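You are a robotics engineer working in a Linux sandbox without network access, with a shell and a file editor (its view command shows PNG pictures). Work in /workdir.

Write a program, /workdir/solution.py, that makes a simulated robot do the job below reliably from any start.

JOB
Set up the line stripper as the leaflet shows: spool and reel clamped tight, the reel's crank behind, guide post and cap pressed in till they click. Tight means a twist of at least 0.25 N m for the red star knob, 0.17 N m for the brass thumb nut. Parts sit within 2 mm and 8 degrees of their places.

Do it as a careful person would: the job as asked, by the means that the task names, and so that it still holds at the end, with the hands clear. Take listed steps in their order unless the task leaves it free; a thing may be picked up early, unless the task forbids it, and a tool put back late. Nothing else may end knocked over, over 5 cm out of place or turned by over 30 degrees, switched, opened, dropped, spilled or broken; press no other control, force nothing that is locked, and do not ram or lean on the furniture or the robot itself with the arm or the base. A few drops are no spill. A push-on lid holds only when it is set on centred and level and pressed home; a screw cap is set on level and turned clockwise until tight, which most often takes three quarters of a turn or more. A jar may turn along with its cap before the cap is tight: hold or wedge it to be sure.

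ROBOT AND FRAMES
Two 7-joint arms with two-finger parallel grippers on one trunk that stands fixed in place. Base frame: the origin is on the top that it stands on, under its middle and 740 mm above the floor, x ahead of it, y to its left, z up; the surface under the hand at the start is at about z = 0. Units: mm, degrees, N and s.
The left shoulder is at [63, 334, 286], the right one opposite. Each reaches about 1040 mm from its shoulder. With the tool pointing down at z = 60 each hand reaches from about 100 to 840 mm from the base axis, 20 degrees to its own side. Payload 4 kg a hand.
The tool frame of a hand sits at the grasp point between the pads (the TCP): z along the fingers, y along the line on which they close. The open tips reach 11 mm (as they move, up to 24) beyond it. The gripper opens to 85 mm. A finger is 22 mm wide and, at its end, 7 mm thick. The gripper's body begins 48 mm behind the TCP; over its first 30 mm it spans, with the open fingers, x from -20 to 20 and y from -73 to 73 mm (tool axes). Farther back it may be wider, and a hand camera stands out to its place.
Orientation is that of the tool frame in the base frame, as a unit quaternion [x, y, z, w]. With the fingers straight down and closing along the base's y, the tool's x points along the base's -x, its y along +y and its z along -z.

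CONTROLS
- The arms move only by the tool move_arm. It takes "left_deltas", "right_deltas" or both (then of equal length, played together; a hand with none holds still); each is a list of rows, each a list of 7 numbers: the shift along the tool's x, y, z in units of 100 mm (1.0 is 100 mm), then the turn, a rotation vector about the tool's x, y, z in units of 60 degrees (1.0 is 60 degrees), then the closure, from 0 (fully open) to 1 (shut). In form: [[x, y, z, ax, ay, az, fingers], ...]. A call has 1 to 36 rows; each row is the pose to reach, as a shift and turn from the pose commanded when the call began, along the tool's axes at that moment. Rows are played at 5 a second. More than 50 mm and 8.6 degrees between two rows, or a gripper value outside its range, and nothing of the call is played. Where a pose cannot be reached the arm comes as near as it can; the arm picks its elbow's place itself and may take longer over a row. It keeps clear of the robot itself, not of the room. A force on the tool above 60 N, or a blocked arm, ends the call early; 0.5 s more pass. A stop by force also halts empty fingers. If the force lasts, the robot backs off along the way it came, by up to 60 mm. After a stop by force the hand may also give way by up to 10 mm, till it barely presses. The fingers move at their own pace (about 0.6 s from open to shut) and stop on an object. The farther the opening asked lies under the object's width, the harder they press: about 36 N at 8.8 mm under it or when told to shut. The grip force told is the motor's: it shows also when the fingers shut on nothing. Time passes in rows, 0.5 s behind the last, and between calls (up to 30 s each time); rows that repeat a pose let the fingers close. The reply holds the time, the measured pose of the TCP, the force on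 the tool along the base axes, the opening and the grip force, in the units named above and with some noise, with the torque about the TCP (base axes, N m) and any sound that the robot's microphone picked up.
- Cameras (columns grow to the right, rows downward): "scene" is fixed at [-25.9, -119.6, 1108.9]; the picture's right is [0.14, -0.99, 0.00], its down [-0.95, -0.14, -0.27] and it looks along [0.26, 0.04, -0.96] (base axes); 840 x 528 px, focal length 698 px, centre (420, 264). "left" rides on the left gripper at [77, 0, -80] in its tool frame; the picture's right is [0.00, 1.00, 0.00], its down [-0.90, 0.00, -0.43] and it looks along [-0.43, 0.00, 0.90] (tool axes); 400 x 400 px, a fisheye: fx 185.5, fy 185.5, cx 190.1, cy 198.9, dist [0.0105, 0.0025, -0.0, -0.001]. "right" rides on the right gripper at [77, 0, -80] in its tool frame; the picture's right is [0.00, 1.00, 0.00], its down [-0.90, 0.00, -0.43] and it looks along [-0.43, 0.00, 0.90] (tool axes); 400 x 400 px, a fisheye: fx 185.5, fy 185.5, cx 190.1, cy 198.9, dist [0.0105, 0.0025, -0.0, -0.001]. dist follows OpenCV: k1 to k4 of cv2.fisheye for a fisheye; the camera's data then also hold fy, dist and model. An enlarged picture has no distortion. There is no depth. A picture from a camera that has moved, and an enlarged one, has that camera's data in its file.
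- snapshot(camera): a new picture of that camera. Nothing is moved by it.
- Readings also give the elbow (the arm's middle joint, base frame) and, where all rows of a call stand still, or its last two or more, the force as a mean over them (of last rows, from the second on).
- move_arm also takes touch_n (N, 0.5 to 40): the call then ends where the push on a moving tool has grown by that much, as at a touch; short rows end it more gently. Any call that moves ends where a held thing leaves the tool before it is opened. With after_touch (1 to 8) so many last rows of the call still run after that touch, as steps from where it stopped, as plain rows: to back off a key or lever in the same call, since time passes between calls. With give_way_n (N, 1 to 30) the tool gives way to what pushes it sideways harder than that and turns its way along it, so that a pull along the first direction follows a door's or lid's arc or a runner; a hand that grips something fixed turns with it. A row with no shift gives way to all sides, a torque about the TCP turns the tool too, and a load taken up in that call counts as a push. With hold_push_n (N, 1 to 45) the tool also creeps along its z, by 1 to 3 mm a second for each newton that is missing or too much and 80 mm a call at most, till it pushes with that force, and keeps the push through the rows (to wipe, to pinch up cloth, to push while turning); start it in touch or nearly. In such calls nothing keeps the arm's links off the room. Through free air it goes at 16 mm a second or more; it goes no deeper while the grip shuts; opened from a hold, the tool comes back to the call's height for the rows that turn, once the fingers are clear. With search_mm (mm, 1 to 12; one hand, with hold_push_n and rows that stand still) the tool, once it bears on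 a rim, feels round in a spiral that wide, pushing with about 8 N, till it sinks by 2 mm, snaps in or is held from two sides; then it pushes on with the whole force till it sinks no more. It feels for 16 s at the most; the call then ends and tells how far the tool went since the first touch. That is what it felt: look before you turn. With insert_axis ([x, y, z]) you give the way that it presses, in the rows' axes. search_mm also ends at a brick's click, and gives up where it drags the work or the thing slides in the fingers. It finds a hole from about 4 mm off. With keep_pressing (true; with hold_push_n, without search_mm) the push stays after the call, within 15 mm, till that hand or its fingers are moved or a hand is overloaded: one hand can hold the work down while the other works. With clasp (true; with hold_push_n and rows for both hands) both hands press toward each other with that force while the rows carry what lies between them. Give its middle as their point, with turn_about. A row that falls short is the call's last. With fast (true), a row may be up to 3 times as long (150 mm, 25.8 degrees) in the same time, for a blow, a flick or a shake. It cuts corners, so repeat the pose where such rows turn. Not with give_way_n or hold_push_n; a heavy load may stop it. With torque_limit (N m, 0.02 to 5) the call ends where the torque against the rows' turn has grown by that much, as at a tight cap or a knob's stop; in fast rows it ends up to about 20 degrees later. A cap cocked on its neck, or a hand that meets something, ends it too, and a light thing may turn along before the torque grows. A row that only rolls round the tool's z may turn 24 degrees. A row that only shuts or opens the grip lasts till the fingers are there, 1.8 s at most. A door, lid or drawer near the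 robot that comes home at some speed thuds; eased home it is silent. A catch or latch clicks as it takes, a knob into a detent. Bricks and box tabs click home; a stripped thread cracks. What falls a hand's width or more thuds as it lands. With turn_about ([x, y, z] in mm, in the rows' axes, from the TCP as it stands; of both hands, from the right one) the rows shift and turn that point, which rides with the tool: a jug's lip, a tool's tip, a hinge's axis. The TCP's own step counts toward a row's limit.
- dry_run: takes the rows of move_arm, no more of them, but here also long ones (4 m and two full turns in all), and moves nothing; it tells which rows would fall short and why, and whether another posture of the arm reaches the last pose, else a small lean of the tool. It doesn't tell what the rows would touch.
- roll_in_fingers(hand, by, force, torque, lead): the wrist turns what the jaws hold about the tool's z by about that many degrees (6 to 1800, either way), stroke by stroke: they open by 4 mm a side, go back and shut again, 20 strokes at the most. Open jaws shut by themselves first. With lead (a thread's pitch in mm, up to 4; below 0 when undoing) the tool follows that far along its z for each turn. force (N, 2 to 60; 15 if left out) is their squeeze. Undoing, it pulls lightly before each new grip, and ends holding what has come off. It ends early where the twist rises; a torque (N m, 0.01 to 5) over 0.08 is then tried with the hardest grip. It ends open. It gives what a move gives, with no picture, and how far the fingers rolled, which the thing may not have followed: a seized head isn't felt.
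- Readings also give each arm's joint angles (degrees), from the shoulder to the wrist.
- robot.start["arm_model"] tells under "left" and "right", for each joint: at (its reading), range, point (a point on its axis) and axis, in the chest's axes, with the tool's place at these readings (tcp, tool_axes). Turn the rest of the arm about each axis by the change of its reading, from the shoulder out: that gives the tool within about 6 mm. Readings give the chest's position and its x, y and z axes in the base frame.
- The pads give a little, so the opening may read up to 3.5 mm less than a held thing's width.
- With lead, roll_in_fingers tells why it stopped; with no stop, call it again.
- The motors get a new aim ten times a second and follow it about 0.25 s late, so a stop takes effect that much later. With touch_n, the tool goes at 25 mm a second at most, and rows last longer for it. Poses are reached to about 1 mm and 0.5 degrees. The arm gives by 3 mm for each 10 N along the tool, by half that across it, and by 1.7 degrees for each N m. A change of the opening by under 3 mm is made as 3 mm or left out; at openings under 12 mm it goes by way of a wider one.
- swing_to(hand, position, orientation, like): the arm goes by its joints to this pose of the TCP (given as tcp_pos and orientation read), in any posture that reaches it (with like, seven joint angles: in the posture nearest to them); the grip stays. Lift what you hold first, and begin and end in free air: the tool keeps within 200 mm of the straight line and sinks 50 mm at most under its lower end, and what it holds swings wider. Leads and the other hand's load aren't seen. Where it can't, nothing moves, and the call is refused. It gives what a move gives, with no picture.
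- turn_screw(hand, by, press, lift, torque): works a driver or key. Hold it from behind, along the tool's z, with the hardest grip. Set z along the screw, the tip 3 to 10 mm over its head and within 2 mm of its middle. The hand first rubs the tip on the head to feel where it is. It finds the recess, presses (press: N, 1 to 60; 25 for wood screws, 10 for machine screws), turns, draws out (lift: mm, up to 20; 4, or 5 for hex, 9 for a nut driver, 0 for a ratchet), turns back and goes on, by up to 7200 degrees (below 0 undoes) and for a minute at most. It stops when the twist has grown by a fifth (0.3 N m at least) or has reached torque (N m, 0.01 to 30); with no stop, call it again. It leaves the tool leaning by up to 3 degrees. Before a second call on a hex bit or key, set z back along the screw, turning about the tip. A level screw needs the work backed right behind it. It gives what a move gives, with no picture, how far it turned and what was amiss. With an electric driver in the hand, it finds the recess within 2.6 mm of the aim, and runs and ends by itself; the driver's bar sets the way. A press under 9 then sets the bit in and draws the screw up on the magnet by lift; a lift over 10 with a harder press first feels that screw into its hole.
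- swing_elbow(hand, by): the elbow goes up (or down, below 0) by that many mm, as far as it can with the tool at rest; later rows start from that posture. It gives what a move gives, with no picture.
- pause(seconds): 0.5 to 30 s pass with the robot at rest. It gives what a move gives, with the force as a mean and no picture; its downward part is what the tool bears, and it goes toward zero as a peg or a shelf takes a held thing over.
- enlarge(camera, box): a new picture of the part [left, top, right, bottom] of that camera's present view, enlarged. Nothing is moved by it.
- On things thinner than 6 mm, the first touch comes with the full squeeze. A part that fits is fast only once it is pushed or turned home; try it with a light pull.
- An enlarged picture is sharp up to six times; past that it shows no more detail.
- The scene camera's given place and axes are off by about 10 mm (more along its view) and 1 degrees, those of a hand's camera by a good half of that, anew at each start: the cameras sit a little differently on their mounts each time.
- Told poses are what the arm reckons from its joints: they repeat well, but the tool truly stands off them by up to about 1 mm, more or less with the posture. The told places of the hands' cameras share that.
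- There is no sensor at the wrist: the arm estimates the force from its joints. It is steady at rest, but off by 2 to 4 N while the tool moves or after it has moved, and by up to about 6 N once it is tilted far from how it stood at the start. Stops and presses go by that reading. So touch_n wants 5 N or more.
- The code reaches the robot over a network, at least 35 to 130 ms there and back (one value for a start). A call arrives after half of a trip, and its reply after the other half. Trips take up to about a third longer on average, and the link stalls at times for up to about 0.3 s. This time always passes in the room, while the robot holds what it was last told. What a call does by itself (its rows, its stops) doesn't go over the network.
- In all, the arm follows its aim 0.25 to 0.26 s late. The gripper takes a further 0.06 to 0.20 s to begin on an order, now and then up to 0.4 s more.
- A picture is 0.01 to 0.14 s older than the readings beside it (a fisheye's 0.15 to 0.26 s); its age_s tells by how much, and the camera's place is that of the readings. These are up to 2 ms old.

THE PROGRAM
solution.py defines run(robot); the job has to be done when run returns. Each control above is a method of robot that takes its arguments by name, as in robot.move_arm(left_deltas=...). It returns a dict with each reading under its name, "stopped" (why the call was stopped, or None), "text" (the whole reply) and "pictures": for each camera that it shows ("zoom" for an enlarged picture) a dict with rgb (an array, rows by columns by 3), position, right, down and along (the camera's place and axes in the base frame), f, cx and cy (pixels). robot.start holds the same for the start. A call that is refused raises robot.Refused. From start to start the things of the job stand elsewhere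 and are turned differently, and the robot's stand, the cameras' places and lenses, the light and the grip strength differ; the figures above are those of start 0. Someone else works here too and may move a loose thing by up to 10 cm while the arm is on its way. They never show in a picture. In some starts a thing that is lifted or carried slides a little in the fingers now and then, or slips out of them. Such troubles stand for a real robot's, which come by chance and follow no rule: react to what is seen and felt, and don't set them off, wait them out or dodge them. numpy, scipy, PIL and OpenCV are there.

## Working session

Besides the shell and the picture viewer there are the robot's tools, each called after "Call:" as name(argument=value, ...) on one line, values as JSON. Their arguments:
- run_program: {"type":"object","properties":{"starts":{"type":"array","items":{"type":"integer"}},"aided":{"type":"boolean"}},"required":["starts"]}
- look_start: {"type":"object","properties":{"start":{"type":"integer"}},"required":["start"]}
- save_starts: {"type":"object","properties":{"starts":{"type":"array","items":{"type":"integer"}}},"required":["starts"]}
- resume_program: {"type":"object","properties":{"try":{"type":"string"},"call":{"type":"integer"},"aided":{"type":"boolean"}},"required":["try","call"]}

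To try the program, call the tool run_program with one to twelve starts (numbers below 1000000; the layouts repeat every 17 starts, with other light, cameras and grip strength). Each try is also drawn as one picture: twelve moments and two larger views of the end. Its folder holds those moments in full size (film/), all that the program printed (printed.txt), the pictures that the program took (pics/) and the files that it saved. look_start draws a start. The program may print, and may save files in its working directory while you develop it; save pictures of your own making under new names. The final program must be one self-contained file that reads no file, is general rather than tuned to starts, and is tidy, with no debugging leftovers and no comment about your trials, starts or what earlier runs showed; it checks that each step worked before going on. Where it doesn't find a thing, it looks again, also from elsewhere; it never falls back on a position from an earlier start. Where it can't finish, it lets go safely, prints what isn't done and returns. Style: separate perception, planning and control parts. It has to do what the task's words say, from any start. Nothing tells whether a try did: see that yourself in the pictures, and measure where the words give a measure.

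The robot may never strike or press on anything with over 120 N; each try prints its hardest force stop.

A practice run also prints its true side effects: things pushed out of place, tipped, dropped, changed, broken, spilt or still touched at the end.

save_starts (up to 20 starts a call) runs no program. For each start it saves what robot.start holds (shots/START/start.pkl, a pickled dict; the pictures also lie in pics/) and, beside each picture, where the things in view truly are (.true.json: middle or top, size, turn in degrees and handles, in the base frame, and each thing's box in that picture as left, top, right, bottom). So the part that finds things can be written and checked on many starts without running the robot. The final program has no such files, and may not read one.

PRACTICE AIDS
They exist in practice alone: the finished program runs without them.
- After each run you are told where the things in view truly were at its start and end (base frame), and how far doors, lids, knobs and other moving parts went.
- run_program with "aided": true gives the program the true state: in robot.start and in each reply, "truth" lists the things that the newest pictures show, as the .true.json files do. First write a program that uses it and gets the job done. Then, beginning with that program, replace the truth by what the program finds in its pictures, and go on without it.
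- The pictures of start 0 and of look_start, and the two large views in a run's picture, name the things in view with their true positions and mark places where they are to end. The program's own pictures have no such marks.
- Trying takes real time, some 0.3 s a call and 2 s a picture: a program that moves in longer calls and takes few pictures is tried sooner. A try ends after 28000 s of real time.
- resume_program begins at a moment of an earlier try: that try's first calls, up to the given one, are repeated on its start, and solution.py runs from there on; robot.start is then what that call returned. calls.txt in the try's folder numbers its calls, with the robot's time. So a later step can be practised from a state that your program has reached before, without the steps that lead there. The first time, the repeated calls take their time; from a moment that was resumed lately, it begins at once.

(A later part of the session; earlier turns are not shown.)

Call:
run_program(starts=[118,120,123,124,127,129,131,132])

```text
start 118: the program ran to its end; ended at 1678 s after 727 calls; force stops 0; side effects: none; picture: runs/033_start118/film.png
truly, at the start (base frame, mm): silver drive plate middle [231.0, 477.0, 5.0], turned -134.0 degrees; cream take-up spool middle [365.0, 186.0, 47.0], turned -15.0 degrees; black clamp disc middle [196.0, 367.0, 15.0], turned -11.0 degrees; brass guide roller middle [265.0, -32.0, 22.0], turned 96.0 degrees; small braid reel middle [460.0, -419.0, 59.0], turned 121.0 degrees; black foot clamp middle [309.0, -381.0, 15.0], turned 77.0 degrees; black foot clamp middle [315.0, -462.0, 15.0], turned -92.0 degrees; red star knob middle [276.0, 349.0, 18.0], turned -2.0 degrees; steel guide post middle [396.0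, 44.0, 65.0], turned -99.0 degrees; blue roller cap middle [370.0, -94.0, 18.0], turned -79.0 degrees; brass thumb nut middle [112.0, -477.0, 7.0], turned 56.0 degrees; brass thumb nut middle [184.0, -295.0, 7.0], turned 82.0 degrees; leaflet middle [544.0, -50.0, 133.0], turned -90.0 degrees; parts board middle [385.0, -25.0, 15.0], turned -99.0 degrees; parts board middle [310.0, 310.0, 5.0], turned -90.0 degrees
truly, at the end (base frame, mm): silver drive plate middle [235.0, 105.0, 65.0], turned -90.0 degrees; cream take-up spool middle [235.0, 105.0, 110.0], turned 0.0 degrees; black clamp disc middle [235.0, 106.0, 155.0], turned -40.0 degrees; brass guide roller middle [280.0, 0.0, 101.0], turned 110.0 degrees; small braid reel middle [227.0, -155.0, 71.0], turned -90.0 degrees; black foot clamp middle [210.0, -73.0, 33.0], turned 90.0 degrees; black foot clamp middle [210.0, -237.0, 33.0], turned -90.0 degrees; red star knob middle [235.0, 105.0, 168.0], turned -127.0 degrees; steel guide post middle [280.0, 0.0, 71.0], turned -120.0 degrees; blue roller cap middle [280.0, 0.0, 120.0], turned -48.0 degrees; brass thumb nut middle [210.0, -237.0, 45.0], turned 73.0 degrees; brass thumb nut middle [210.0, -73.0, 45.0], turned 96.0 degrees; rinse bottle middle [363.0, 640.0, 52.0], turned -90.0 degrees; parts board middle [359.0, -416.0, 8.0], turned -92.0 degrees; washer tin middle [291.0, 630.0, 21.0], turned -90.0 degrees; parts board middle [310.0, 310.0, 5.0], turned -90.0 degrees
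The silver drive plate is fitted.
The cream take-up spool is fitted.
The black clamp disc is fitted.
The red star knob has taken a twist of 0.45 N m.
The red star knob is fitted.
The steel guide post is fitted.
The brass guide roller is fitted.
The blue roller cap is fitted.
The small braid reel is fitted.
The black foot clamp is fitted.
The black foot clamp is fitted.
The brass thumb nut has taken a twist of 0.20 N m.
The brass thumb nut is fitted.
The brass thumb nut has taken a twist of 0.25 N m.
The brass thumb nut is fitted.
The stripper is set up.

start 120: the program ran to its end; ended at 1621 s after 693 calls; force stops 0; side effects: none; picture: runs/033_start120/film.png
truly, at the start (base frame, mm): silver drive plate middle [170.0, 388.0, 5.0], turned -46.0 degrees; cream take-up spool middle [455.0, 438.0, 50.0], turned -2.0 degrees; black clamp disc middle [78.0, 506.0, 5.0], turned 41.0 degrees; brass guide roller middle [440.0, 234.0, 10.0], turned 68.0 degrees; small braid reel middle [453.0, -232.0, 59.0], turned -58.0 degrees; black foot clamp middle [350.0, -263.0, 15.0], turned -58.0 degrees; black foot clamp middle [413.0, -339.0, 15.0], turned 125.0 degrees; red star knob middle [303.0, 419.0, 18.0], turned 167.0 degrees; steel guide post middle [415.0, 145.0, 65.0], turned -91.0 degrees; blue roller cap middle [408.0, 4.0, 18.0], turned -71.0 degrees; brass thumb nut middle [184.0, 96.0, 7.0], turned -94.0 degrees; brass thumb nut middle [162.0, -291.0, 7.0], turned -96.0 degrees; parts board middle [413.0, 75.0, 15.0], turned -91.0 degrees; leaflet middle [594.0, 100.0, 133.0], turned -90.0 degrees; parts board middle [410.0, -282.0, 8.0], turned -58.0 degrees
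truly, at the end (base frame, mm): silver drive plate middle [285.0, 255.0, 65.0], turned 0.0 degrees; cream take-up spool middle [285.0, 255.0, 110.0], turned 0.0 degrees; black clamp disc middle [285.0, 255.0, 155.0], turned 71.0 degrees; brass guide roller middle [330.0, 150.0, 101.0], turned 39.0 degrees; small braid reel middle [278.0, -5.0, 71.0], turned -90.0 degrees; black foot clamp middle [260.0, 77.0, 33.0], turned -90.0 degrees; black foot clamp middle [261.0, -87.0, 33.0], turned 90.0 degrees; red star knob middle [285.0, 255.0, 168.0], turned 54.0 degrees; steel guide post middle [330.0, 150.0, 71.0], turned -91.0 degrees; blue roller cap middle [330.0, 150.0, 120.0], turned -40.0 degrees; brass thumb nut middle [260.0, 77.0, 45.0], turned -112.0 degrees; brass thumb nut middle [260.0, -87.0, 45.0], turned -91.0 degrees; parts board middle [377.0, 507.0, 5.0], turned -98.0 degrees; parts board middle [410.0, -282.0, 8.0], turned -58.0 degrees; rinse bottle middle [413.0, 790.0, 52.0], turned -90.0 degrees
The silver drive plate is fitted.
The cream take-up spool is fitted.
The black clamp disc is fitted.
The red star knob has taken a twist of 0.31 N m.
The red star knob is fitted.
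The steel guide post is fitted.
The brass guide roller is fitted.
The blue roller cap is fitted.
The small braid reel is fitted.
The black foot clamp is fitted.
The black foot clamp is fitted.
The brass thumb nut has taken a twist of 0.24 N m.
The brass thumb nut is fitted.
The brass thumb nut has taken a twist of 0.24 N m.
The brass thumb nut is fitted.
The stripper is set up.

start 123: the program ran to its end; ended at 1691 s after 761 calls; force stops 0; side effects: none; picture: runs/033_start123/film.png
truly, at the start (base frame, mm): silver drive plate middle [179.0, -99.0, 11.0], turned 126.0 degrees; cream take-up spool middle [295.0, 153.0, 50.0], turned -22.0 degrees; black clamp disc middle [118.0, 126.0, 15.0], turned -137.0 degrees; brass guide roller middle [180.0, -299.0, 15.0], turned 91.0 degrees; small braid reel middle [527.0, -537.0, 59.0], turned 34.0 degrees; black foot clamp middle [382.0, -511.0, 15.0], turned -88.0 degrees; black foot clamp middle [368.0, -594.0, 15.0], turned -10.0 degrees; red star knob middle [571.0, 92.0, 8.0], turned -62.0 degrees; steel guide post middle [444.0, -34.0, 65.0], turned -90.0 degrees; blue roller cap middle [439.0, -174.0, 18.0], turned -70.0 degrees; brass thumb nut middle [191.0, -683.0, 7.0], turned -13.0 degrees; brass thumb nut middle [306.0, -699.0, 7.0], turned 72.0 degrees; parts board middle [426.0, -557.0, 8.0], turned -88.0 degrees; leaflet middle [591.0, -195.0, 133.0], turned -90.0 degrees; parts board middle [443.0, -104.0, 15.0], turned -90.0 degrees
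truly, at the end (base frame, mm): silver drive plate middle [285.0, -45.0, 65.0], turned 90.0 degrees; cream take-up spool middle [285.0, -45.0, 110.0], turned 0.0 degrees; black clamp disc middle [285.0, -45.0, 155.0], turned -18.0 degrees; brass guide roller middle [330.0, -150.0, 101.0], turned 159.0 degrees; small braid reel middle [277.0, -304.0, 71.0], turned -90.0 degrees; black foot clamp middle [260.0, -223.0, 33.0], turned -90.0 degrees; black foot clamp middle [260.0, -387.0, 33.0], turned -86.0 degrees; red star knob middle [285.0, -45.0, 168.0], turned -68.0 degrees; steel guide post middle [330.0, -150.0, 71.0], turned -105.0 degrees; blue roller cap middle [330.0, -150.0, 120.0], turned -55.0 degrees; brass thumb nut middle [260.0, -223.0, 45.0], turned 34.0 degrees; brass thumb nut middle [260.0, -387.0, 45.0], turned 72.0 degrees; rinse bottle middle [413.0, 490.0, 52.0], turned -90.0 degrees; washer tin middle [341.0, 480.0, 21.0], turned -90.0 degrees; grease tub middle [341.0, 565.0, 24.0], turned -90.0 degrees; oil bottle middle [413.0, 575.0, 35.0], turned -90.0 degrees
The silver drive plate is fitted.
The cream take-up spool is fitted.
The black clamp disc is fitted.
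The red star knob has taken a twist of 0.39 N m.
The red star knob is fitted.
The steel guide post is fitted.
The brass guide roller is fitted.
The blue roller cap is fitted.
The small braid reel is fitted.
The black foot clamp is fitted.
The black foot clamp is fitted.
The brass thumb nut has taken a twist of 0.20 N m.
The brass thumb nut is fitted.
The brass thumb nut has taken a twist of 0.23 N m.
The brass thumb nut is fitted.
The stripper is set up.

start 124: the program ran to its end; ended at 1803 s after 800 calls; force stops 0; side effects: none; picture: runs/033_start124/film.png
truly, at the start (base frame, mm): silver drive plate middle [290.0, 364.0, 15.0], turned -168.0 degrees; cream take-up spool middle [446.0, 398.0, 50.0], turned -99.0 degrees; black clamp disc middle [357.0, 539.0, 15.0], turned -156.0 degrees; brass guide roller middle [182.0, 150.0, 15.0], turned 90.0 degrees; small braid reel middle [398.0, -265.0, 59.0], turned -69.0 degrees; black foot clamp middle [290.0, -277.0, 15.0], turned -69.0 degrees; black foot clamp middle [324.0, -366.0, 15.0], turned -69.0 degrees; red star knob middle [113.0, 459.0, 8.0], turned -110.0 degrees; steel guide post middle [430.0, 184.0, 65.0], turned -87.0 degrees; blue roller cap middle [454.0, -26.0, 8.0], turned -131.0 degrees; brass thumb nut middle [222.0, 33.0, 19.0], turned -87.0 degrees; brass thumb nut middle [310.0, -79.0, 19.0], turned -156.0 degrees; parts board middle [434.0, 114.0, 15.0], turned -87.0 degrees; leaflet middle [590.0, 78.0, 133.0], turned -88.0 degrees
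truly, at the end (base frame, mm): silver drive plate middle [285.0, 255.0, 65.0], turned 0.0 degrees; cream take-up spool middle [285.0, 255.0, 110.0], turned -90.0 degrees; black clamp disc middle [285.0, 255.0, 155.0], turned 115.0 degrees; brass guide roller middle [330.0, 150.0, 101.0], turned -84.0 degrees; small braid reel middle [278.0, -4.0, 71.0], turned -90.0 degrees; black foot clamp middle [260.0, 77.0, 33.0], turned 90.0 degrees; black foot clamp middle [260.0, -87.0, 33.0], turned -90.0 degrees; red star knob middle [285.0, 255.0, 168.0], turned -67.0 degrees; steel guide post middle [330.0, 150.0, 71.0], turned -87.0 degrees; blue roller cap middle [330.0, 150.0, 120.0], turned -131.0 degrees; brass thumb nut middle [260.0, 77.0, 45.0], turned -99.0 degrees; brass thumb nut middle [260.0, -87.0, 45.0], turned -173.0 degrees; parts board middle [347.0, -306.0, 8.0], turned -69.0 degrees; parts board middle [386.0, 477.0, 5.0], turned -82.0 degrees; rinse bottle middle [413.0, 790.0, 52.0], turned -90.0 degrees
The silver drive plate is fitted.
The cream take-up spool is fitted.
The black clamp disc is fitted.
The red star knob has taken a twist of 0.68 N m.
The red star knob is fitted.
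The steel guide post is fitted.
The brass guide roller is fitted.
The blue roller cap is fitted.
The small braid reel is fitted.
Trying again: the black foot clamp has slipped out.
The black foot clamp is fitted.
The black foot clamp is fitted.
The brass thumb nut has taken a twist of 0.22 N m.
The brass thumb nut is fitted.
The brass thumb nut has taken a twist of 0.24 N m.
The brass thumb nut is fitted.
The stripper is set up.

start 127: the program ran to its end; ended at 1716 s after 746 calls; force stops 0; side effects: none; picture: runs/033_start127/film.png
truly, at the start (base frame, mm): silver drive plate middle [342.0, -70.0, 17.0], turned -172.0 degrees; cream take-up spool middle [417.0, 223.0, 40.0], turned 81.0 degrees; black clamp disc middle [160.0, 56.0, 5.0], turned -153.0 degrees; brass guide roller middle [507.0, 355.0, 20.0], turned 107.0 degrees; small braid reel middle [362.0, -406.0, 59.0], turned -107.0 degrees; black foot clamp middle [265.0, -341.0, 15.0], turned -88.0 degrees; black foot clamp middle [241.0, -439.0, 15.0], turned -107.0 degrees; red star knob middle [361.0, 483.0, 13.0], turned 50.0 degrees; steel guide post middle [435.0, 70.0, 65.0], turned -90.0 degrees; blue roller cap middle [424.0, -195.0, 8.0], turned 85.0 degrees; brass thumb nut middle [283.0, -477.0, 17.0], turned 11.0 degrees; brass thumb nut middle [220.0, -240.0, 11.0], turned -68.0 degrees; parts board middle [296.0, -406.0, 8.0], turned -107.0 degrees; leaflet middle [594.0, 0.0, 133.0], turned -90.0 degrees; parts board middle [435.0, 0.0, 15.0], turned -90.0 degrees
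truly, at the end (base frame, mm): silver drive plate middle [285.0, 155.0, 65.0], turned 180.0 degrees; cream take-up spool middle [284.0, 155.0, 110.0], turned 90.0 degrees; black clamp disc middle [285.0, 156.0, 155.0], turned -92.0 degrees; brass guide roller middle [330.0, 51.0, 101.0], turned 77.0 degrees; small braid reel middle [278.0, -104.0, 71.0], turned -90.0 degrees; black foot clamp middle [260.0, -23.0, 33.0], turned -90.0 degrees; black foot clamp middle [260.0, -187.0, 33.0], turned -90.0 degrees; red star knob middle [285.0, 155.0, 168.0], turned -68.0 degrees; steel guide post middle [330.0, 50.0, 71.0], turned -90.0 degrees; blue roller cap middle [330.0, 50.0, 120.0], turned 86.0 degrees; brass thumb nut middle [260.0, -187.0, 45.0], turned 25.0 degrees; brass thumb nut middle [260.0, -23.0, 45.0], turned -109.0 degrees; parts board middle [296.0, -406.0, 8.0], turned -107.0 degrees; parts board middle [386.0, 375.0, 5.0], turned -78.0 degrees; rinse bottle middle [413.0, 690.0, 52.0], turned -90.0 degrees; washer tin middle [341.0, 680.0, 21.0], turned -90.0 degrees
The silver drive plate is fitted.
The cream take-up spool is fitted.
The black clamp disc is fitted.
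The red star knob has taken a twist of 0.68 N m.
The red star knob is fitted.
The steel guide post is fitted.
The brass guide roller is fitted.
The blue roller cap is fitted.
The small braid reel is fitted.
The black foot clamp is fitted.
The black foot clamp is fitted.
The brass thumb nut has taken a twist of 0.19 N m.
The brass thumb nut is fitted.
The brass thumb nut has taken a twist of 0.19 N m.
The brass thumb nut is fitted.
The stripper is set up.

start 129: the program ran to its end; ended at 1846 s after 758 calls; force stops 0; side effects: none; picture: runs/033_start129/film.png
truly, at the start (base frame, mm): silver drive plate middle [386.0, 283.0, 12.0], turned 36.0 degrees; cream take-up spool middle [408.0, 403.0, 50.0], turned 9.0 degrees; black clamp disc middle [263.0, 534.0, 15.0], turned -147.0 degrees; brass guide roller middle [578.0, 367.0, 10.0], turned 39.0 degrees; small braid reel middle [459.0, -263.0, 59.0], turned -86.0 degrees; black foot clamp middle [353.0, -241.0, 15.0], turned -86.0 degrees; black foot clamp middle [347.0, -345.0, 15.0], turned -85.0 degrees; red star knob middle [106.0, 506.0, 8.0], turned -163.0 degrees; steel guide post middle [417.0, 172.0, 65.0], turned -86.0 degrees; blue roller cap middle [442.0, -70.0, 8.0], turned -151.0 degrees; brass thumb nut middle [187.0, -214.0, 7.0], turned 89.0 degrees; brass thumb nut middle [407.0, -129.0, 7.0], turned 156.0 degrees; leaflet middle [587.0, 94.0, 133.0], turned -88.0 degrees; parts board middle [422.0, 102.0, 15.0], turned -86.0 degrees; parts board middle [360.0, 460.0, 5.0], turned -90.0 degrees; parts board middle [398.0, -287.0, 8.0], turned -86.0 degrees
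truly, at the end (base frame, mm): silver drive plate middle [285.0, 255.0, 65.0], turned 88.0 degrees; cream take-up spool middle [285.0, 255.0, 110.0], turned 0.0 degrees; black clamp disc middle [284.0, 255.0, 155.0], turned -162.0 degrees; brass guide roller middle [330.0, 150.0, 101.0], turned -21.0 degrees; small braid reel middle [277.0, -5.0, 71.0], turned -90.0 degrees; black foot clamp middle [259.0, 77.0, 33.0], turned -90.0 degrees; black foot clamp middle [260.0, -87.0, 33.0], turned -90.0 degrees; red star knob middle [285.0, 255.0, 168.0], turned -129.0 degrees; steel guide post middle [330.0, 150.0, 71.0], turned -85.0 degrees; blue roller cap middle [330.0, 150.0, 120.0], turned -106.0 degrees; brass thumb nut middle [260.0, -87.0, 45.0], turned 90.0 degrees; brass thumb nut middle [260.0, 77.0, 45.0], turned -168.0 degrees; parts board middle [398.0, -287.0, 8.0], turned -86.0 degrees; parts board middle [360.0, 460.0, 5.0], turned -90.0 degrees; rinse bottle middle [413.0, 790.0, 52.0], turned -90.0 degrees
The silver drive plate is fitted.
The cream take-up spool is fitted.
The black clamp disc is fitted.
The red star knob has taken a twist of 0.33 N m.
The red star knob is fitted.
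The steel guide post is fitted.
The brass guide roller is fitted.
The blue roller cap is fitted.
The small braid reel is fitted.
The black foot clamp is fitted.
The black foot clamp is fitted.
The brass thumb nut has taken a twist of 0.11 N m.
The brass thumb nut has taken a twist of 0.24 N m.
The brass thumb nut is fitted.
The brass thumb nut has taken a twist of 0.19 N m.
The brass thumb nut is fitted.
The stripper is set up.

start 131: the program ran to its end; ended at 2023 s after 910 calls; force stops 0; side effects: none; picture: runs/033_start131/film.png
truly, at the start (base frame, mm): silver drive plate middle [289.0, -160.0, 17.0], turned -13.0 degrees; cream take-up spool middle [507.0, 120.0, 50.0], turned 178.0 degrees; black clamp disc middle [328.0, 255.0, 15.0], turned 77.0 degrees; brass guide roller middle [335.0, -266.0, 22.0], turned 34.0 degrees; small braid reel middle [306.0, -559.0, 59.0], turned -61.0 degrees; black foot clamp middle [201.0, -584.0, 15.0], turned -61.0 degrees; black foot clamp middle [247.0, -668.0, 15.0], turned -61.0 degrees; red star knob middle [146.0, 18.0, 8.0], turned -72.0 degrees; steel guide post middle [428.0, -152.0, 65.0], turned -93.0 degrees; blue roller cap middle [428.0, -362.0, 8.0], turned -32.0 degrees; brass thumb nut middle [188.0, -397.0, 7.0], turned 171.0 degrees; brass thumb nut middle [382.0, -385.0, 7.0], turned -61.0 degrees; parts board middle [410.0, 157.0, 5.0], turned -96.0 degrees; leaflet middle [591.0, -300.0, 133.0], turned -92.0 degrees; parts board middle [424.0, -222.0, 15.0], turned -93.0 degrees; parts board middle [261.0, -606.0, 8.0], turned -61.0 degrees
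truly, at the end (base frame, mm): silver drive plate middle [285.0, -45.0, 65.0], turned 0.0 degrees; cream take-up spool middle [285.0, -44.0, 110.0], turned -179.0 degrees; black clamp disc middle [285.0, -45.0, 155.0], turned 18.0 degrees; brass guide roller middle [330.0, -150.0, 101.0], turned 41.0 degrees; small braid reel middle [277.0, -304.0, 71.0], turned -90.0 degrees; black foot clamp middle [260.0, -223.0, 33.0], turned 90.0 degrees; black foot clamp middle [260.0, -386.0, 33.0], turned -89.0 degrees; red star knob middle [285.0, -45.0, 168.0], turned -128.0 degrees; steel guide post middle [330.0, -150.0, 71.0], turned -89.0 degrees; blue roller cap middle [330.0, -150.0, 120.0], turned -32.0 degrees; brass thumb nut middle [260.0, -223.0, 45.0], turned -173.0 degrees; brass thumb nut middle [260.0, -387.0, 45.0], turned -75.0 degrees; rinse bottle middle [413.0, 490.0, 52.0], turned -90.0 degrees; washer tin middle [341.0, 480.0, 21.0], turned -90.0 degrees; grease tub middle [341.0, 565.0, 24.0], turned -90.0 degrees; oil bottle middle [413.0, 575.0, 35.0], turned -90.0 degrees
The silver drive plate is fitted.
The cream take-up spool is fitted.
The black clamp disc is fitted.
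The red star knob has taken a twist of 0.61 N m.
The red star knob is fitted.
The steel guide post is fitted.
The brass guide roller is fitted.
The blue roller cap is fitted.
The small braid reel is fitted.
The black foot clamp is fitted.
The black foot clamp is fitted.
The brass thumb nut has taken a twist of 0.23 N m.
The brass thumb nut is fitted.
The brass thumb nut has taken a twist of 0.28 N m.
The brass thumb nut has taken a twist of 0.35 N m.
The brass thumb nut is fitted.
The stripper is set up.

start 132: the program ran to its end; ended at 1929 s after 844 calls; force stops 0; side effects: none; picture: runs/033_start132/film.png
truly, at the start (base frame, mm): silver drive plate middle [323.0, 351.0, 5.0], turned -158.0 degrees; cream take-up spool middle [417.0, 152.0, 50.0], turned 12.0 degrees; black clamp disc middle [18.0, 141.0, 5.0], turned -75.0 degrees; brass guide roller middle [203.0, -76.0, 22.0], turned -160.0 degrees; small braid reel middle [270.0, -550.0, 59.0], turned -112.0 degrees; black foot clamp middle [183.0, -485.0, 15.0], turned -112.0 degrees; black foot clamp middle [147.0, -574.0, 15.0], turned -112.0 degrees; red star knob middle [260.0, 252.0, 18.0], turned 125.0 degrees; steel guide post middle [381.0, -79.0, 65.0], turned -88.0 degrees; blue roller cap middle [374.0, -310.0, 8.0], turned -157.0 degrees; brass thumb nut middle [465.0, -408.0, 7.0], turned 140.0 degrees; brass thumb nut middle [359.0, -357.0, 7.0], turned -129.0 degrees; leaflet middle [542.0, -146.0, 133.0], turned -92.0 degrees; parts board middle [384.0, -149.0, 15.0], turned -88.0 degrees; parts board middle [340.0, 203.0, 5.0], turned -94.0 degrees; parts board middle [204.0, -545.0, 8.0], turned -112.0 degrees
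truly, at the end (base frame, mm): silver drive plate middle [235.0, 5.0, 65.0], turned -90.0 degrees; cream take-up spool middle [235.0, 5.0, 110.0], turned 0.0 degrees; black clamp disc middle [235.0, 5.0, 155.0], turned -135.0 degrees; brass guide roller middle [280.0, -100.0, 101.0], turned 141.0 degrees; small braid reel middle [228.0, -255.0, 71.0], turned -91.0 degrees; black foot clamp middle [210.0, -173.0, 33.0], turned 91.0 degrees; black foot clamp middle [210.0, -337.0, 33.0], turned 90.0 degrees; red star knob middle [235.0, 5.0, 168.0], turned 112.0 degrees; steel guide post middle [280.0, -100.0, 71.0], turned -90.0 degrees; blue roller cap middle [280.0, -100.0, 120.0], turned -112.0 degrees; brass thumb nut middle [210.0, -337.0, 45.0], turned 174.0 degrees; brass thumb nut middle [210.0, -173.0, 45.0], turned -148.0 degrees; rinse bottle middle [363.0, 540.0, 52.0], turned -90.0 degrees; washer tin middle [291.0, 530.0, 21.0], turned -90.0 degrees; parts board middle [204.0, -545.0, 8.0], turned -112.0 degrees
The silver drive plate is fitted.
The cream take-up spool is fitted.
The black clamp disc is fitted.
The red star knob has taken a twist of 0.60 N m.
The red star knob is fitted.
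The steel guide post is fitted.
The brass guide roller is fitted.
The blue roller cap is fitted.
The small braid reel is fitted.
The black foot clamp is fitted.
The black foot clamp is fitted.
The brass thumb nut has taken a twist of 0.20 N m.
The brass thumb nut is fitted.
The brass thumb nut has taken a twist of 0.19 N m.
The brass thumb nut is fitted.
The stripper is set up.
```

View /workdir/runs/033_start131/film.png

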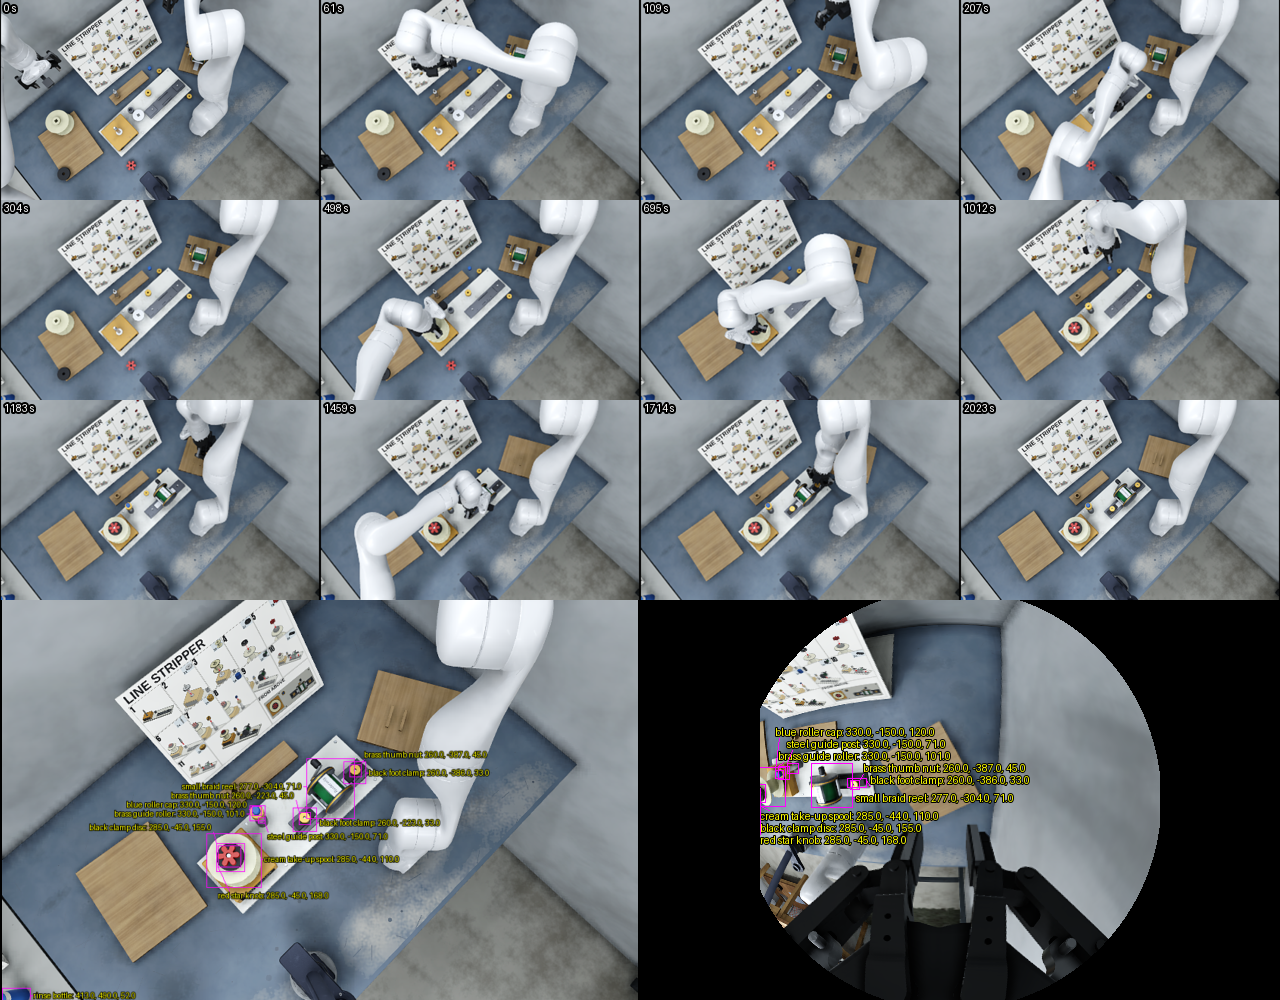

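```bash
cd /workdir && grep -n "twist" solution.py | head -60
```

```text
43:def twist(shift, turn):
434:    tight: float = 0            # the twist that it needs, N m
764:        return np.array([twist(six[:3], six[3:]) for six in values[:split].reshape(-1, 6)])
902:        frame = twist(pivot + step[:3], step[3:]) @ pose(-pivot) @ frame
1173:    frame = twist(found.middle, -lean) @ pose(-found.middle) @ found.frame
1265:    A nearly straight wrist on a far twisted forearm is a singular posture."""
1268:    turn, _, _, twisted, bent, rolled = np.abs(joints_of(hand, tool))
1270:               turn - 125, twisted - min(110, 35 + 1.5 * bent), bent - 108, 8 - bent, rolled - 163)
1287:        return cylinder(radius, (-40, length(end - start) + 40)).moved(twist(start, lean_of(end - start)))
1790:PROOF_TURN = 4.0        # a sudden stop lets the twist go, so it is measured after a slow turn by this much
1795:    return start @ twist(share * step[:3, 3], share * turn_of(step))
2053:    Gives the angle reached and the twist that the part bore there."""
2068:    Gives the median twist of the last five strokes, since a single reading is not to be trusted."""
2069:    angle, total, twists = 0.0, 0.0, [0.0] * 5
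2071:    while total < 360 * (kind.stays_up / kind.lead + 5) and np.median(twists[-5:]) < 1.1 * kind.tight:
2073:        twists.append(borne)
2080:    return np.median(twists[-5:])
2290:    return twist(middle + shift, turn) @ pose(-middle) @ load.in_tool
2465:        print(f"The {kind.name} has taken a twist of {reached:.2f} N m.")
```

```bash
cd /workdir && sed -n 1775,1800p solution.py && echo ... && sed -n 2020,2090p solution.py && echo ... && sed -n 2400,2499p solution.py
```

```text
                 for tool, roll in zip(tools, rolls)] * 2
        for first, count in itertools.product(range(0, len(yaws), stride), range(4, 13, stride)):
            cost = max(costs[first:first + count + 1]) + 60 / count + abs(slant) / 3 + raised + (hand != nearest_hand)
            options.append((cost, Strokes(hand, tools[first], 15 * count, opening)))
    cost, strokes = min(options, key=lambda option: option[0])
    return strokes if cost < np.inf else None


# ======================================================================================
# Control: the arms
# ======================================================================================

ROWS_PER_CALL = 36
ROW_SHIFT, ROW_TURN = 30.0, 8.0
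TOUCH = 7.0
PROOF_TURN = 4.0        # a sudden stop lets the twist go, so it is measured after a slow turn by this much


def between(start, end, share):
    step = inverse(start) @ end
    return start @ twist(share * step[:3, 3], share * turn_of(step))


def paced(leg, row_shift):
    """The leg cut into rows, starting and ending gently."""
    steps = [inverse(a) @ b for a, b in zip(leg, leg[1:])]
...
        if lower(arm, goal, entry) < 2.5:
            return True
        arm.rest(hold_push_n=8, search_mm=4, insert_axis=(-arm.tool[2, :3]).tolist())
        eased = turned_about(shifted(arm.tool, UP * 2.5), goal[:3, 3], turn * (arm.load.part.shape.period == 90))
        arm.play([eased])
        found = eased @ arm.load.in_tool
        goal = shifted(found, UP * (goal[2, 3] - found[2, 3]))
    return lower(arm, goal, entry) < 2.5


def press_home(arm, tool):
    """Presses with the shut fingers, harder and harder, until it clicks. Tells whether it did."""
    arm.rest()
    unloaded = arm.force[2]
    if not arm.feel((shifted(tool, UP * 5), 5), (shifted(tool, -UP * 9), 1.2)):
        raise Trouble("there is nothing to press")
    for _ in range(14):
        push = arm.force[2] - unloaded
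        if arm.clicked or push > 51:
            break
        arm.play([shifted(arm.aim, -UP * (2.0 if push < 40 else 1.0))] * 3)
    arm.play(paced([arm.aim, shifted(tool, UP * 45)], 8))
    return arm.clicked


def screw_rows(tool, axis, start, end, lead):
    """Poses of the tool turned clockwise about a vertical axis from one angle to another, following the thread."""
    angles = np.linspace(start, end, max(int(np.ceil(abs(end - start) / ROW_TURN)), 2) + 1)
    return [shifted(turned_about(tool, axis, -angle), -UP * lead * angle / 360) for angle in angles]


def stroke(arm, kind, axis, strokes, angle):
    """Grips, turns from this angle to the end of the sweep or until the part resists, and opens again.
    Gives the angle reached and the twist that the part bore there."""
    pushing = shifted(strokes.start, -UP)
    arm.opening, reached = 0, strokes.sweep
    rows = screw_rows(pushing, axis, angle, reached - PROOF_TURN, kind.lead)
    proof = screw_rows(pushing, axis, reached - PROOF_TURN, reached, kind.lead)
    if not arm.play([arm.aim, *rows, *proof[1:]], torque_limit=0.5):
        reached = (yaw_of(strokes.start @ inverse(arm.tool)) + 90) % 360 - 90 + PROOF_TURN
        arm.play(screw_rows(pushing, axis, reached - PROOF_TURN, reached, kind.lead))
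    held = arm.torque[2]
    arm.set_opening(strokes.opening)
    return reached, held - arm.torque[2]


def tighten(arm, kind, axis, strokes):
    """Screws a part down stroke by stroke.
    Gives the median twist of the last five strokes, since a single reading is not to be trusted."""
    angle, total, twists = 0.0, 0.0, [0.0] * 5
    reach_down(arm, strokes.start)
    while total < 360 * (kind.stays_up / kind.lead + 5) and np.median(twists[-5:]) < 1.1 * kind.tight:
        reached, borne = stroke(arm, kind, axis, strokes, angle)
        twists.append(borne)
        total += max(reached - angle, 60)
        angle = (reached + 1) % kind.shape.period - 1 if kind.shape.period else 0.0
        if not arm.play(screw_rows(strokes.start, axis, reached, angle, kind.lead)):
            raise Trouble("the hand has met something while turning back")
        arm.raise_elbow()
    arm.draw_back()
    return np.median(twists[-5:])


def loosen(arm, kind, axis, strokes):
    """Undoes a screwed part by one stroke."""
    rows = screw_rows(strokes.start, axis, 0, strokes.sweep, kind.lead)
    reach_down(arm, strokes.start)
    if arm.play(rows):
        arm.set_opening(0)
        arm.play(rows[::-1])
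        arm.set_opening(strokes.opening)
...
        part.missed = missed
        self.lookout.look_in_hand()
        lift(arm, 25)
        self.rig.forget_clicks()

    def _put(self, goal, entry=0.0):
        """Brings the held part onto its seat, which has an entry height, or onto a free spot."""
        arm, load = self.rig.arm, self.rig.arm.load
        shape, name = load.part.shape, load.part.kind.name
        self.rig.go(shifted(goal, UP * (entry + 20)) @ inverse(load.in_tool))
        for leeway in (8, np.inf):
            self.lookout.look_in_hand()
            if not can_place(self.world, arm.hand, load, goal, entry):
                if entry:
                    raise Trouble(f"the {name} has moved too far in the fingers")
                goal = shifted(arm.held, UP * (shape.lowest(goal) - shape.lowest(arm.held)))
            arm.follow([shifted(goal, UP * (entry + 10)) @ inverse(load.in_tool)], 6)
            if insert(arm, goal, entry) if entry else lower(arm, goal, 0) < leeway:
                return let_go(arm)
            lift(arm, entry + 20 + (goal - arm.held)[2, 3])
        raise Trouble(f"the {name} does not go down")

    def _free_hand(self):
        """After a trouble: sets down what the hand still holds, or looks for what it has lost."""
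        arm = self.rig.arm
        if not arm.load:
            return
        load, part = arm.load, arm.load.part
        part.frame = arm.held
        try:
            arm.rest()
            self._put(plan_set_down(self.world, arm.hand, arm.tool, load))
        except Dropped:
            part.frame, arm.load = arm.held, None
            arm.set_opening(load.width + RELEASE_GAP)
            arm.follow([drawn_in(arm.hand, shifted(arm.tool, UP * 60))], 15)
            self.lookout.lose(part)

    def _fasten(self, part, seat):
        """Presses or screws a part home that lies on its seat. Tells whether it is fast."""
        if part.kind.clicks:
            return self.rig.clicked or self._press(part, seat)
        return self._screw(part, seat) if part.kind.lead else True

    def _press(self, part, seat):
        rig = self.rig
        hand, tool = plan_press(self.world, part, seat, rig.arm.hand, rig.arm.tool)
        arm = rig.use(hand)
        arm.set_opening(0)
        rig.go(shifted(tool, UP * 25))
        return press_home(arm, tool)

    def _go_to_turn(self, part, seat):
        """Brings a hand over a part on its thread, and gives the strokes that it can make there."""
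        rig = self.rig
        strokes = plan_strokes(self.world, part, seat, rig.arm.hand)
        if not strokes:
            raise Trouble(f"there is no room to turn the {part.kind.name}")
        rig.use(strokes.hand).set_opening(strokes.opening)
        rig.go(backed(strokes.start, HOVER))
        return strokes

    def _screw(self, part, seat):
        kind, strokes = part.kind, self._go_to_turn(part, seat)
        reached = tighten(self.rig.arm, kind, seat[:3, 3], strokes)
        print(f"The {kind.name} has taken a twist of {reached:.2f} N m.")
        part.frame = seat @ pose(yaw=yaw_of(self.rig.arm.tool @ FINGERS_DOWN))
        self.lookout.inspect(part)
        return reached >= kind.tight and sits(part, seat) and not (kind is NUT and self._straighten_clamp(part, seat))

    def _straighten_clamp(self, nut, nut_seat):
        """If the nut's clamp has turned, loosens the nut and pinches the clamp straight. Tells whether it did."""
        world, rig = self.world, self.rig
        seat = min(world.seats(CLAMP), key=lambda seat: length(seat[:3, 3] - nut.middle))
        clamp = min((thing for thing in world.things if thing.kind is CLAMP), key=lambda thing: misfit(thing, seat))
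        self.lookout.recheck(clamp)
        turned = misfit(clamp, seat)[2]
        if turned < 5.5:
            return False
        pinch = len(clamp.missed) < 2 and TransferPlanner(world, clamp, seat).to(seat_target(CLAMP, seat))
        if not pinch:
            print(f"A {CLAMP.name} stays turned by {turned:.0f} degrees.")
            return False
        clamp.missed += (seat @ pinch.grasp,)
        strokes = self._go_to_turn(nut, nut_seat)
        loosen(rig.arm, NUT, nut_seat[:3, 3], strokes)
        rig.use(pinch.hand).set_opening(pinch.opening)
        rig.go(backed(seat @ pinch.grasp, HOVER))
        squeeze(rig.arm, seat @ pinch.grasp)
        return True


def run(robot):
    fitter = Fitter(robot)
    for action in (fitter.work, fitter.stand_back):
        try:
            action()
        except Trouble as trouble:
            print(f"Stopped: {trouble}.")
    print(f"Not fitted: {', '.join(fitter.undone)}." if fitter.undone else "The stripper is set up.")
```

```bash
cd /workdir && ls runs/033_start131/ && tail -130 runs/033_start131/calls.txt | cut -c1-200 | head -70
```

```text
calls.txt
film
film.png
pics
printed.txt
solution.py
781 1686.9 s move_arm
782 1689.1 s swing_to
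783 1690.4 s move_arm
784 1691.5 s pause
785 1696.3 s move_arm
786 1703.4 s move_arm
787 1705.3 s move_arm
788 1709.2 s move_arm
789 1714.0 s move_arm
790 1715.5 s move_arm
791 1719.7 s move_arm
792 1724.9 s move_arm
793 1726.4 s move_arm
794 1730.2 s move_arm
795 1734.9 s move_arm
796 1736.8 s move_arm
797 1740.7 s move_arm
798 1745.3 s move_arm
799 1746.8 s move_arm
800 1750.6 s move_arm
801 1756.5 s move_arm
802 1758.4 s move_arm
803 1762.3 s move_arm
804 1767.2 s move_arm
805 1768.8 s move_arm
806 1772.7 s move_arm
807 1777.3 s move_arm
808 1778.7 s move_arm
809 1782.6 s move_arm
810 1787.4 s move_arm
811 1788.9 s move_arm
812 1792.7 s move_arm
813 1797.6 s move_arm
814 1799.5 s move_arm
815 1803.3 s move_arm
816 1808.2 s move_arm
817 1809.6 s move_arm
818 1813.5 s move_arm
819 1818.7 s move_arm
820 1820.2 s move_arm
821 1824.0 s move_arm
822 1828.8 s move_arm
823 1830.8 s move_arm
824 1834.6 s move_arm
825 1839.5 s move_arm
826 1840.9 s move_arm
827 1844.8 s move_arm
828 1849.4 s move_arm
829 1850.9 s move_arm
830 1854.7 s move_arm
831 1859.5 s move_arm
832 1861.0 s move_arm
833 1864.8 s move_arm
834 1868.2 s move_arm
835 1869.5 s move_arm
836 1870.5 s move_arm
837 1872.9 s move_arm
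838 1875.2 s move_arm
839 1876.4 s move_arm
840 1877.4 s move_arm
841 1878.9 s move_arm
842 1881.2 s move_arm
843 1882.5 s move_arm
844 1884.0 s move_arm
845 1885.4 s move_arm
846 1887.0 s move_arm
847 1888.7 s swing_to
848 1889.8 s pause
849 1889.9 s enlarge
850 1893.8 s swing_to
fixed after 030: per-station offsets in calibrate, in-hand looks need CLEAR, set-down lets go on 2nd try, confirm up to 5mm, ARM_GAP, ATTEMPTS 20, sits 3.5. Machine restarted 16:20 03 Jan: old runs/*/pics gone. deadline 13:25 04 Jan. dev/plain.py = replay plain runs
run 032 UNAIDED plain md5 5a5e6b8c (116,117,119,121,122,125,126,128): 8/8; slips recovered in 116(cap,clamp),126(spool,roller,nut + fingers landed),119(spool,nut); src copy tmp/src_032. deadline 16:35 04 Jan
```

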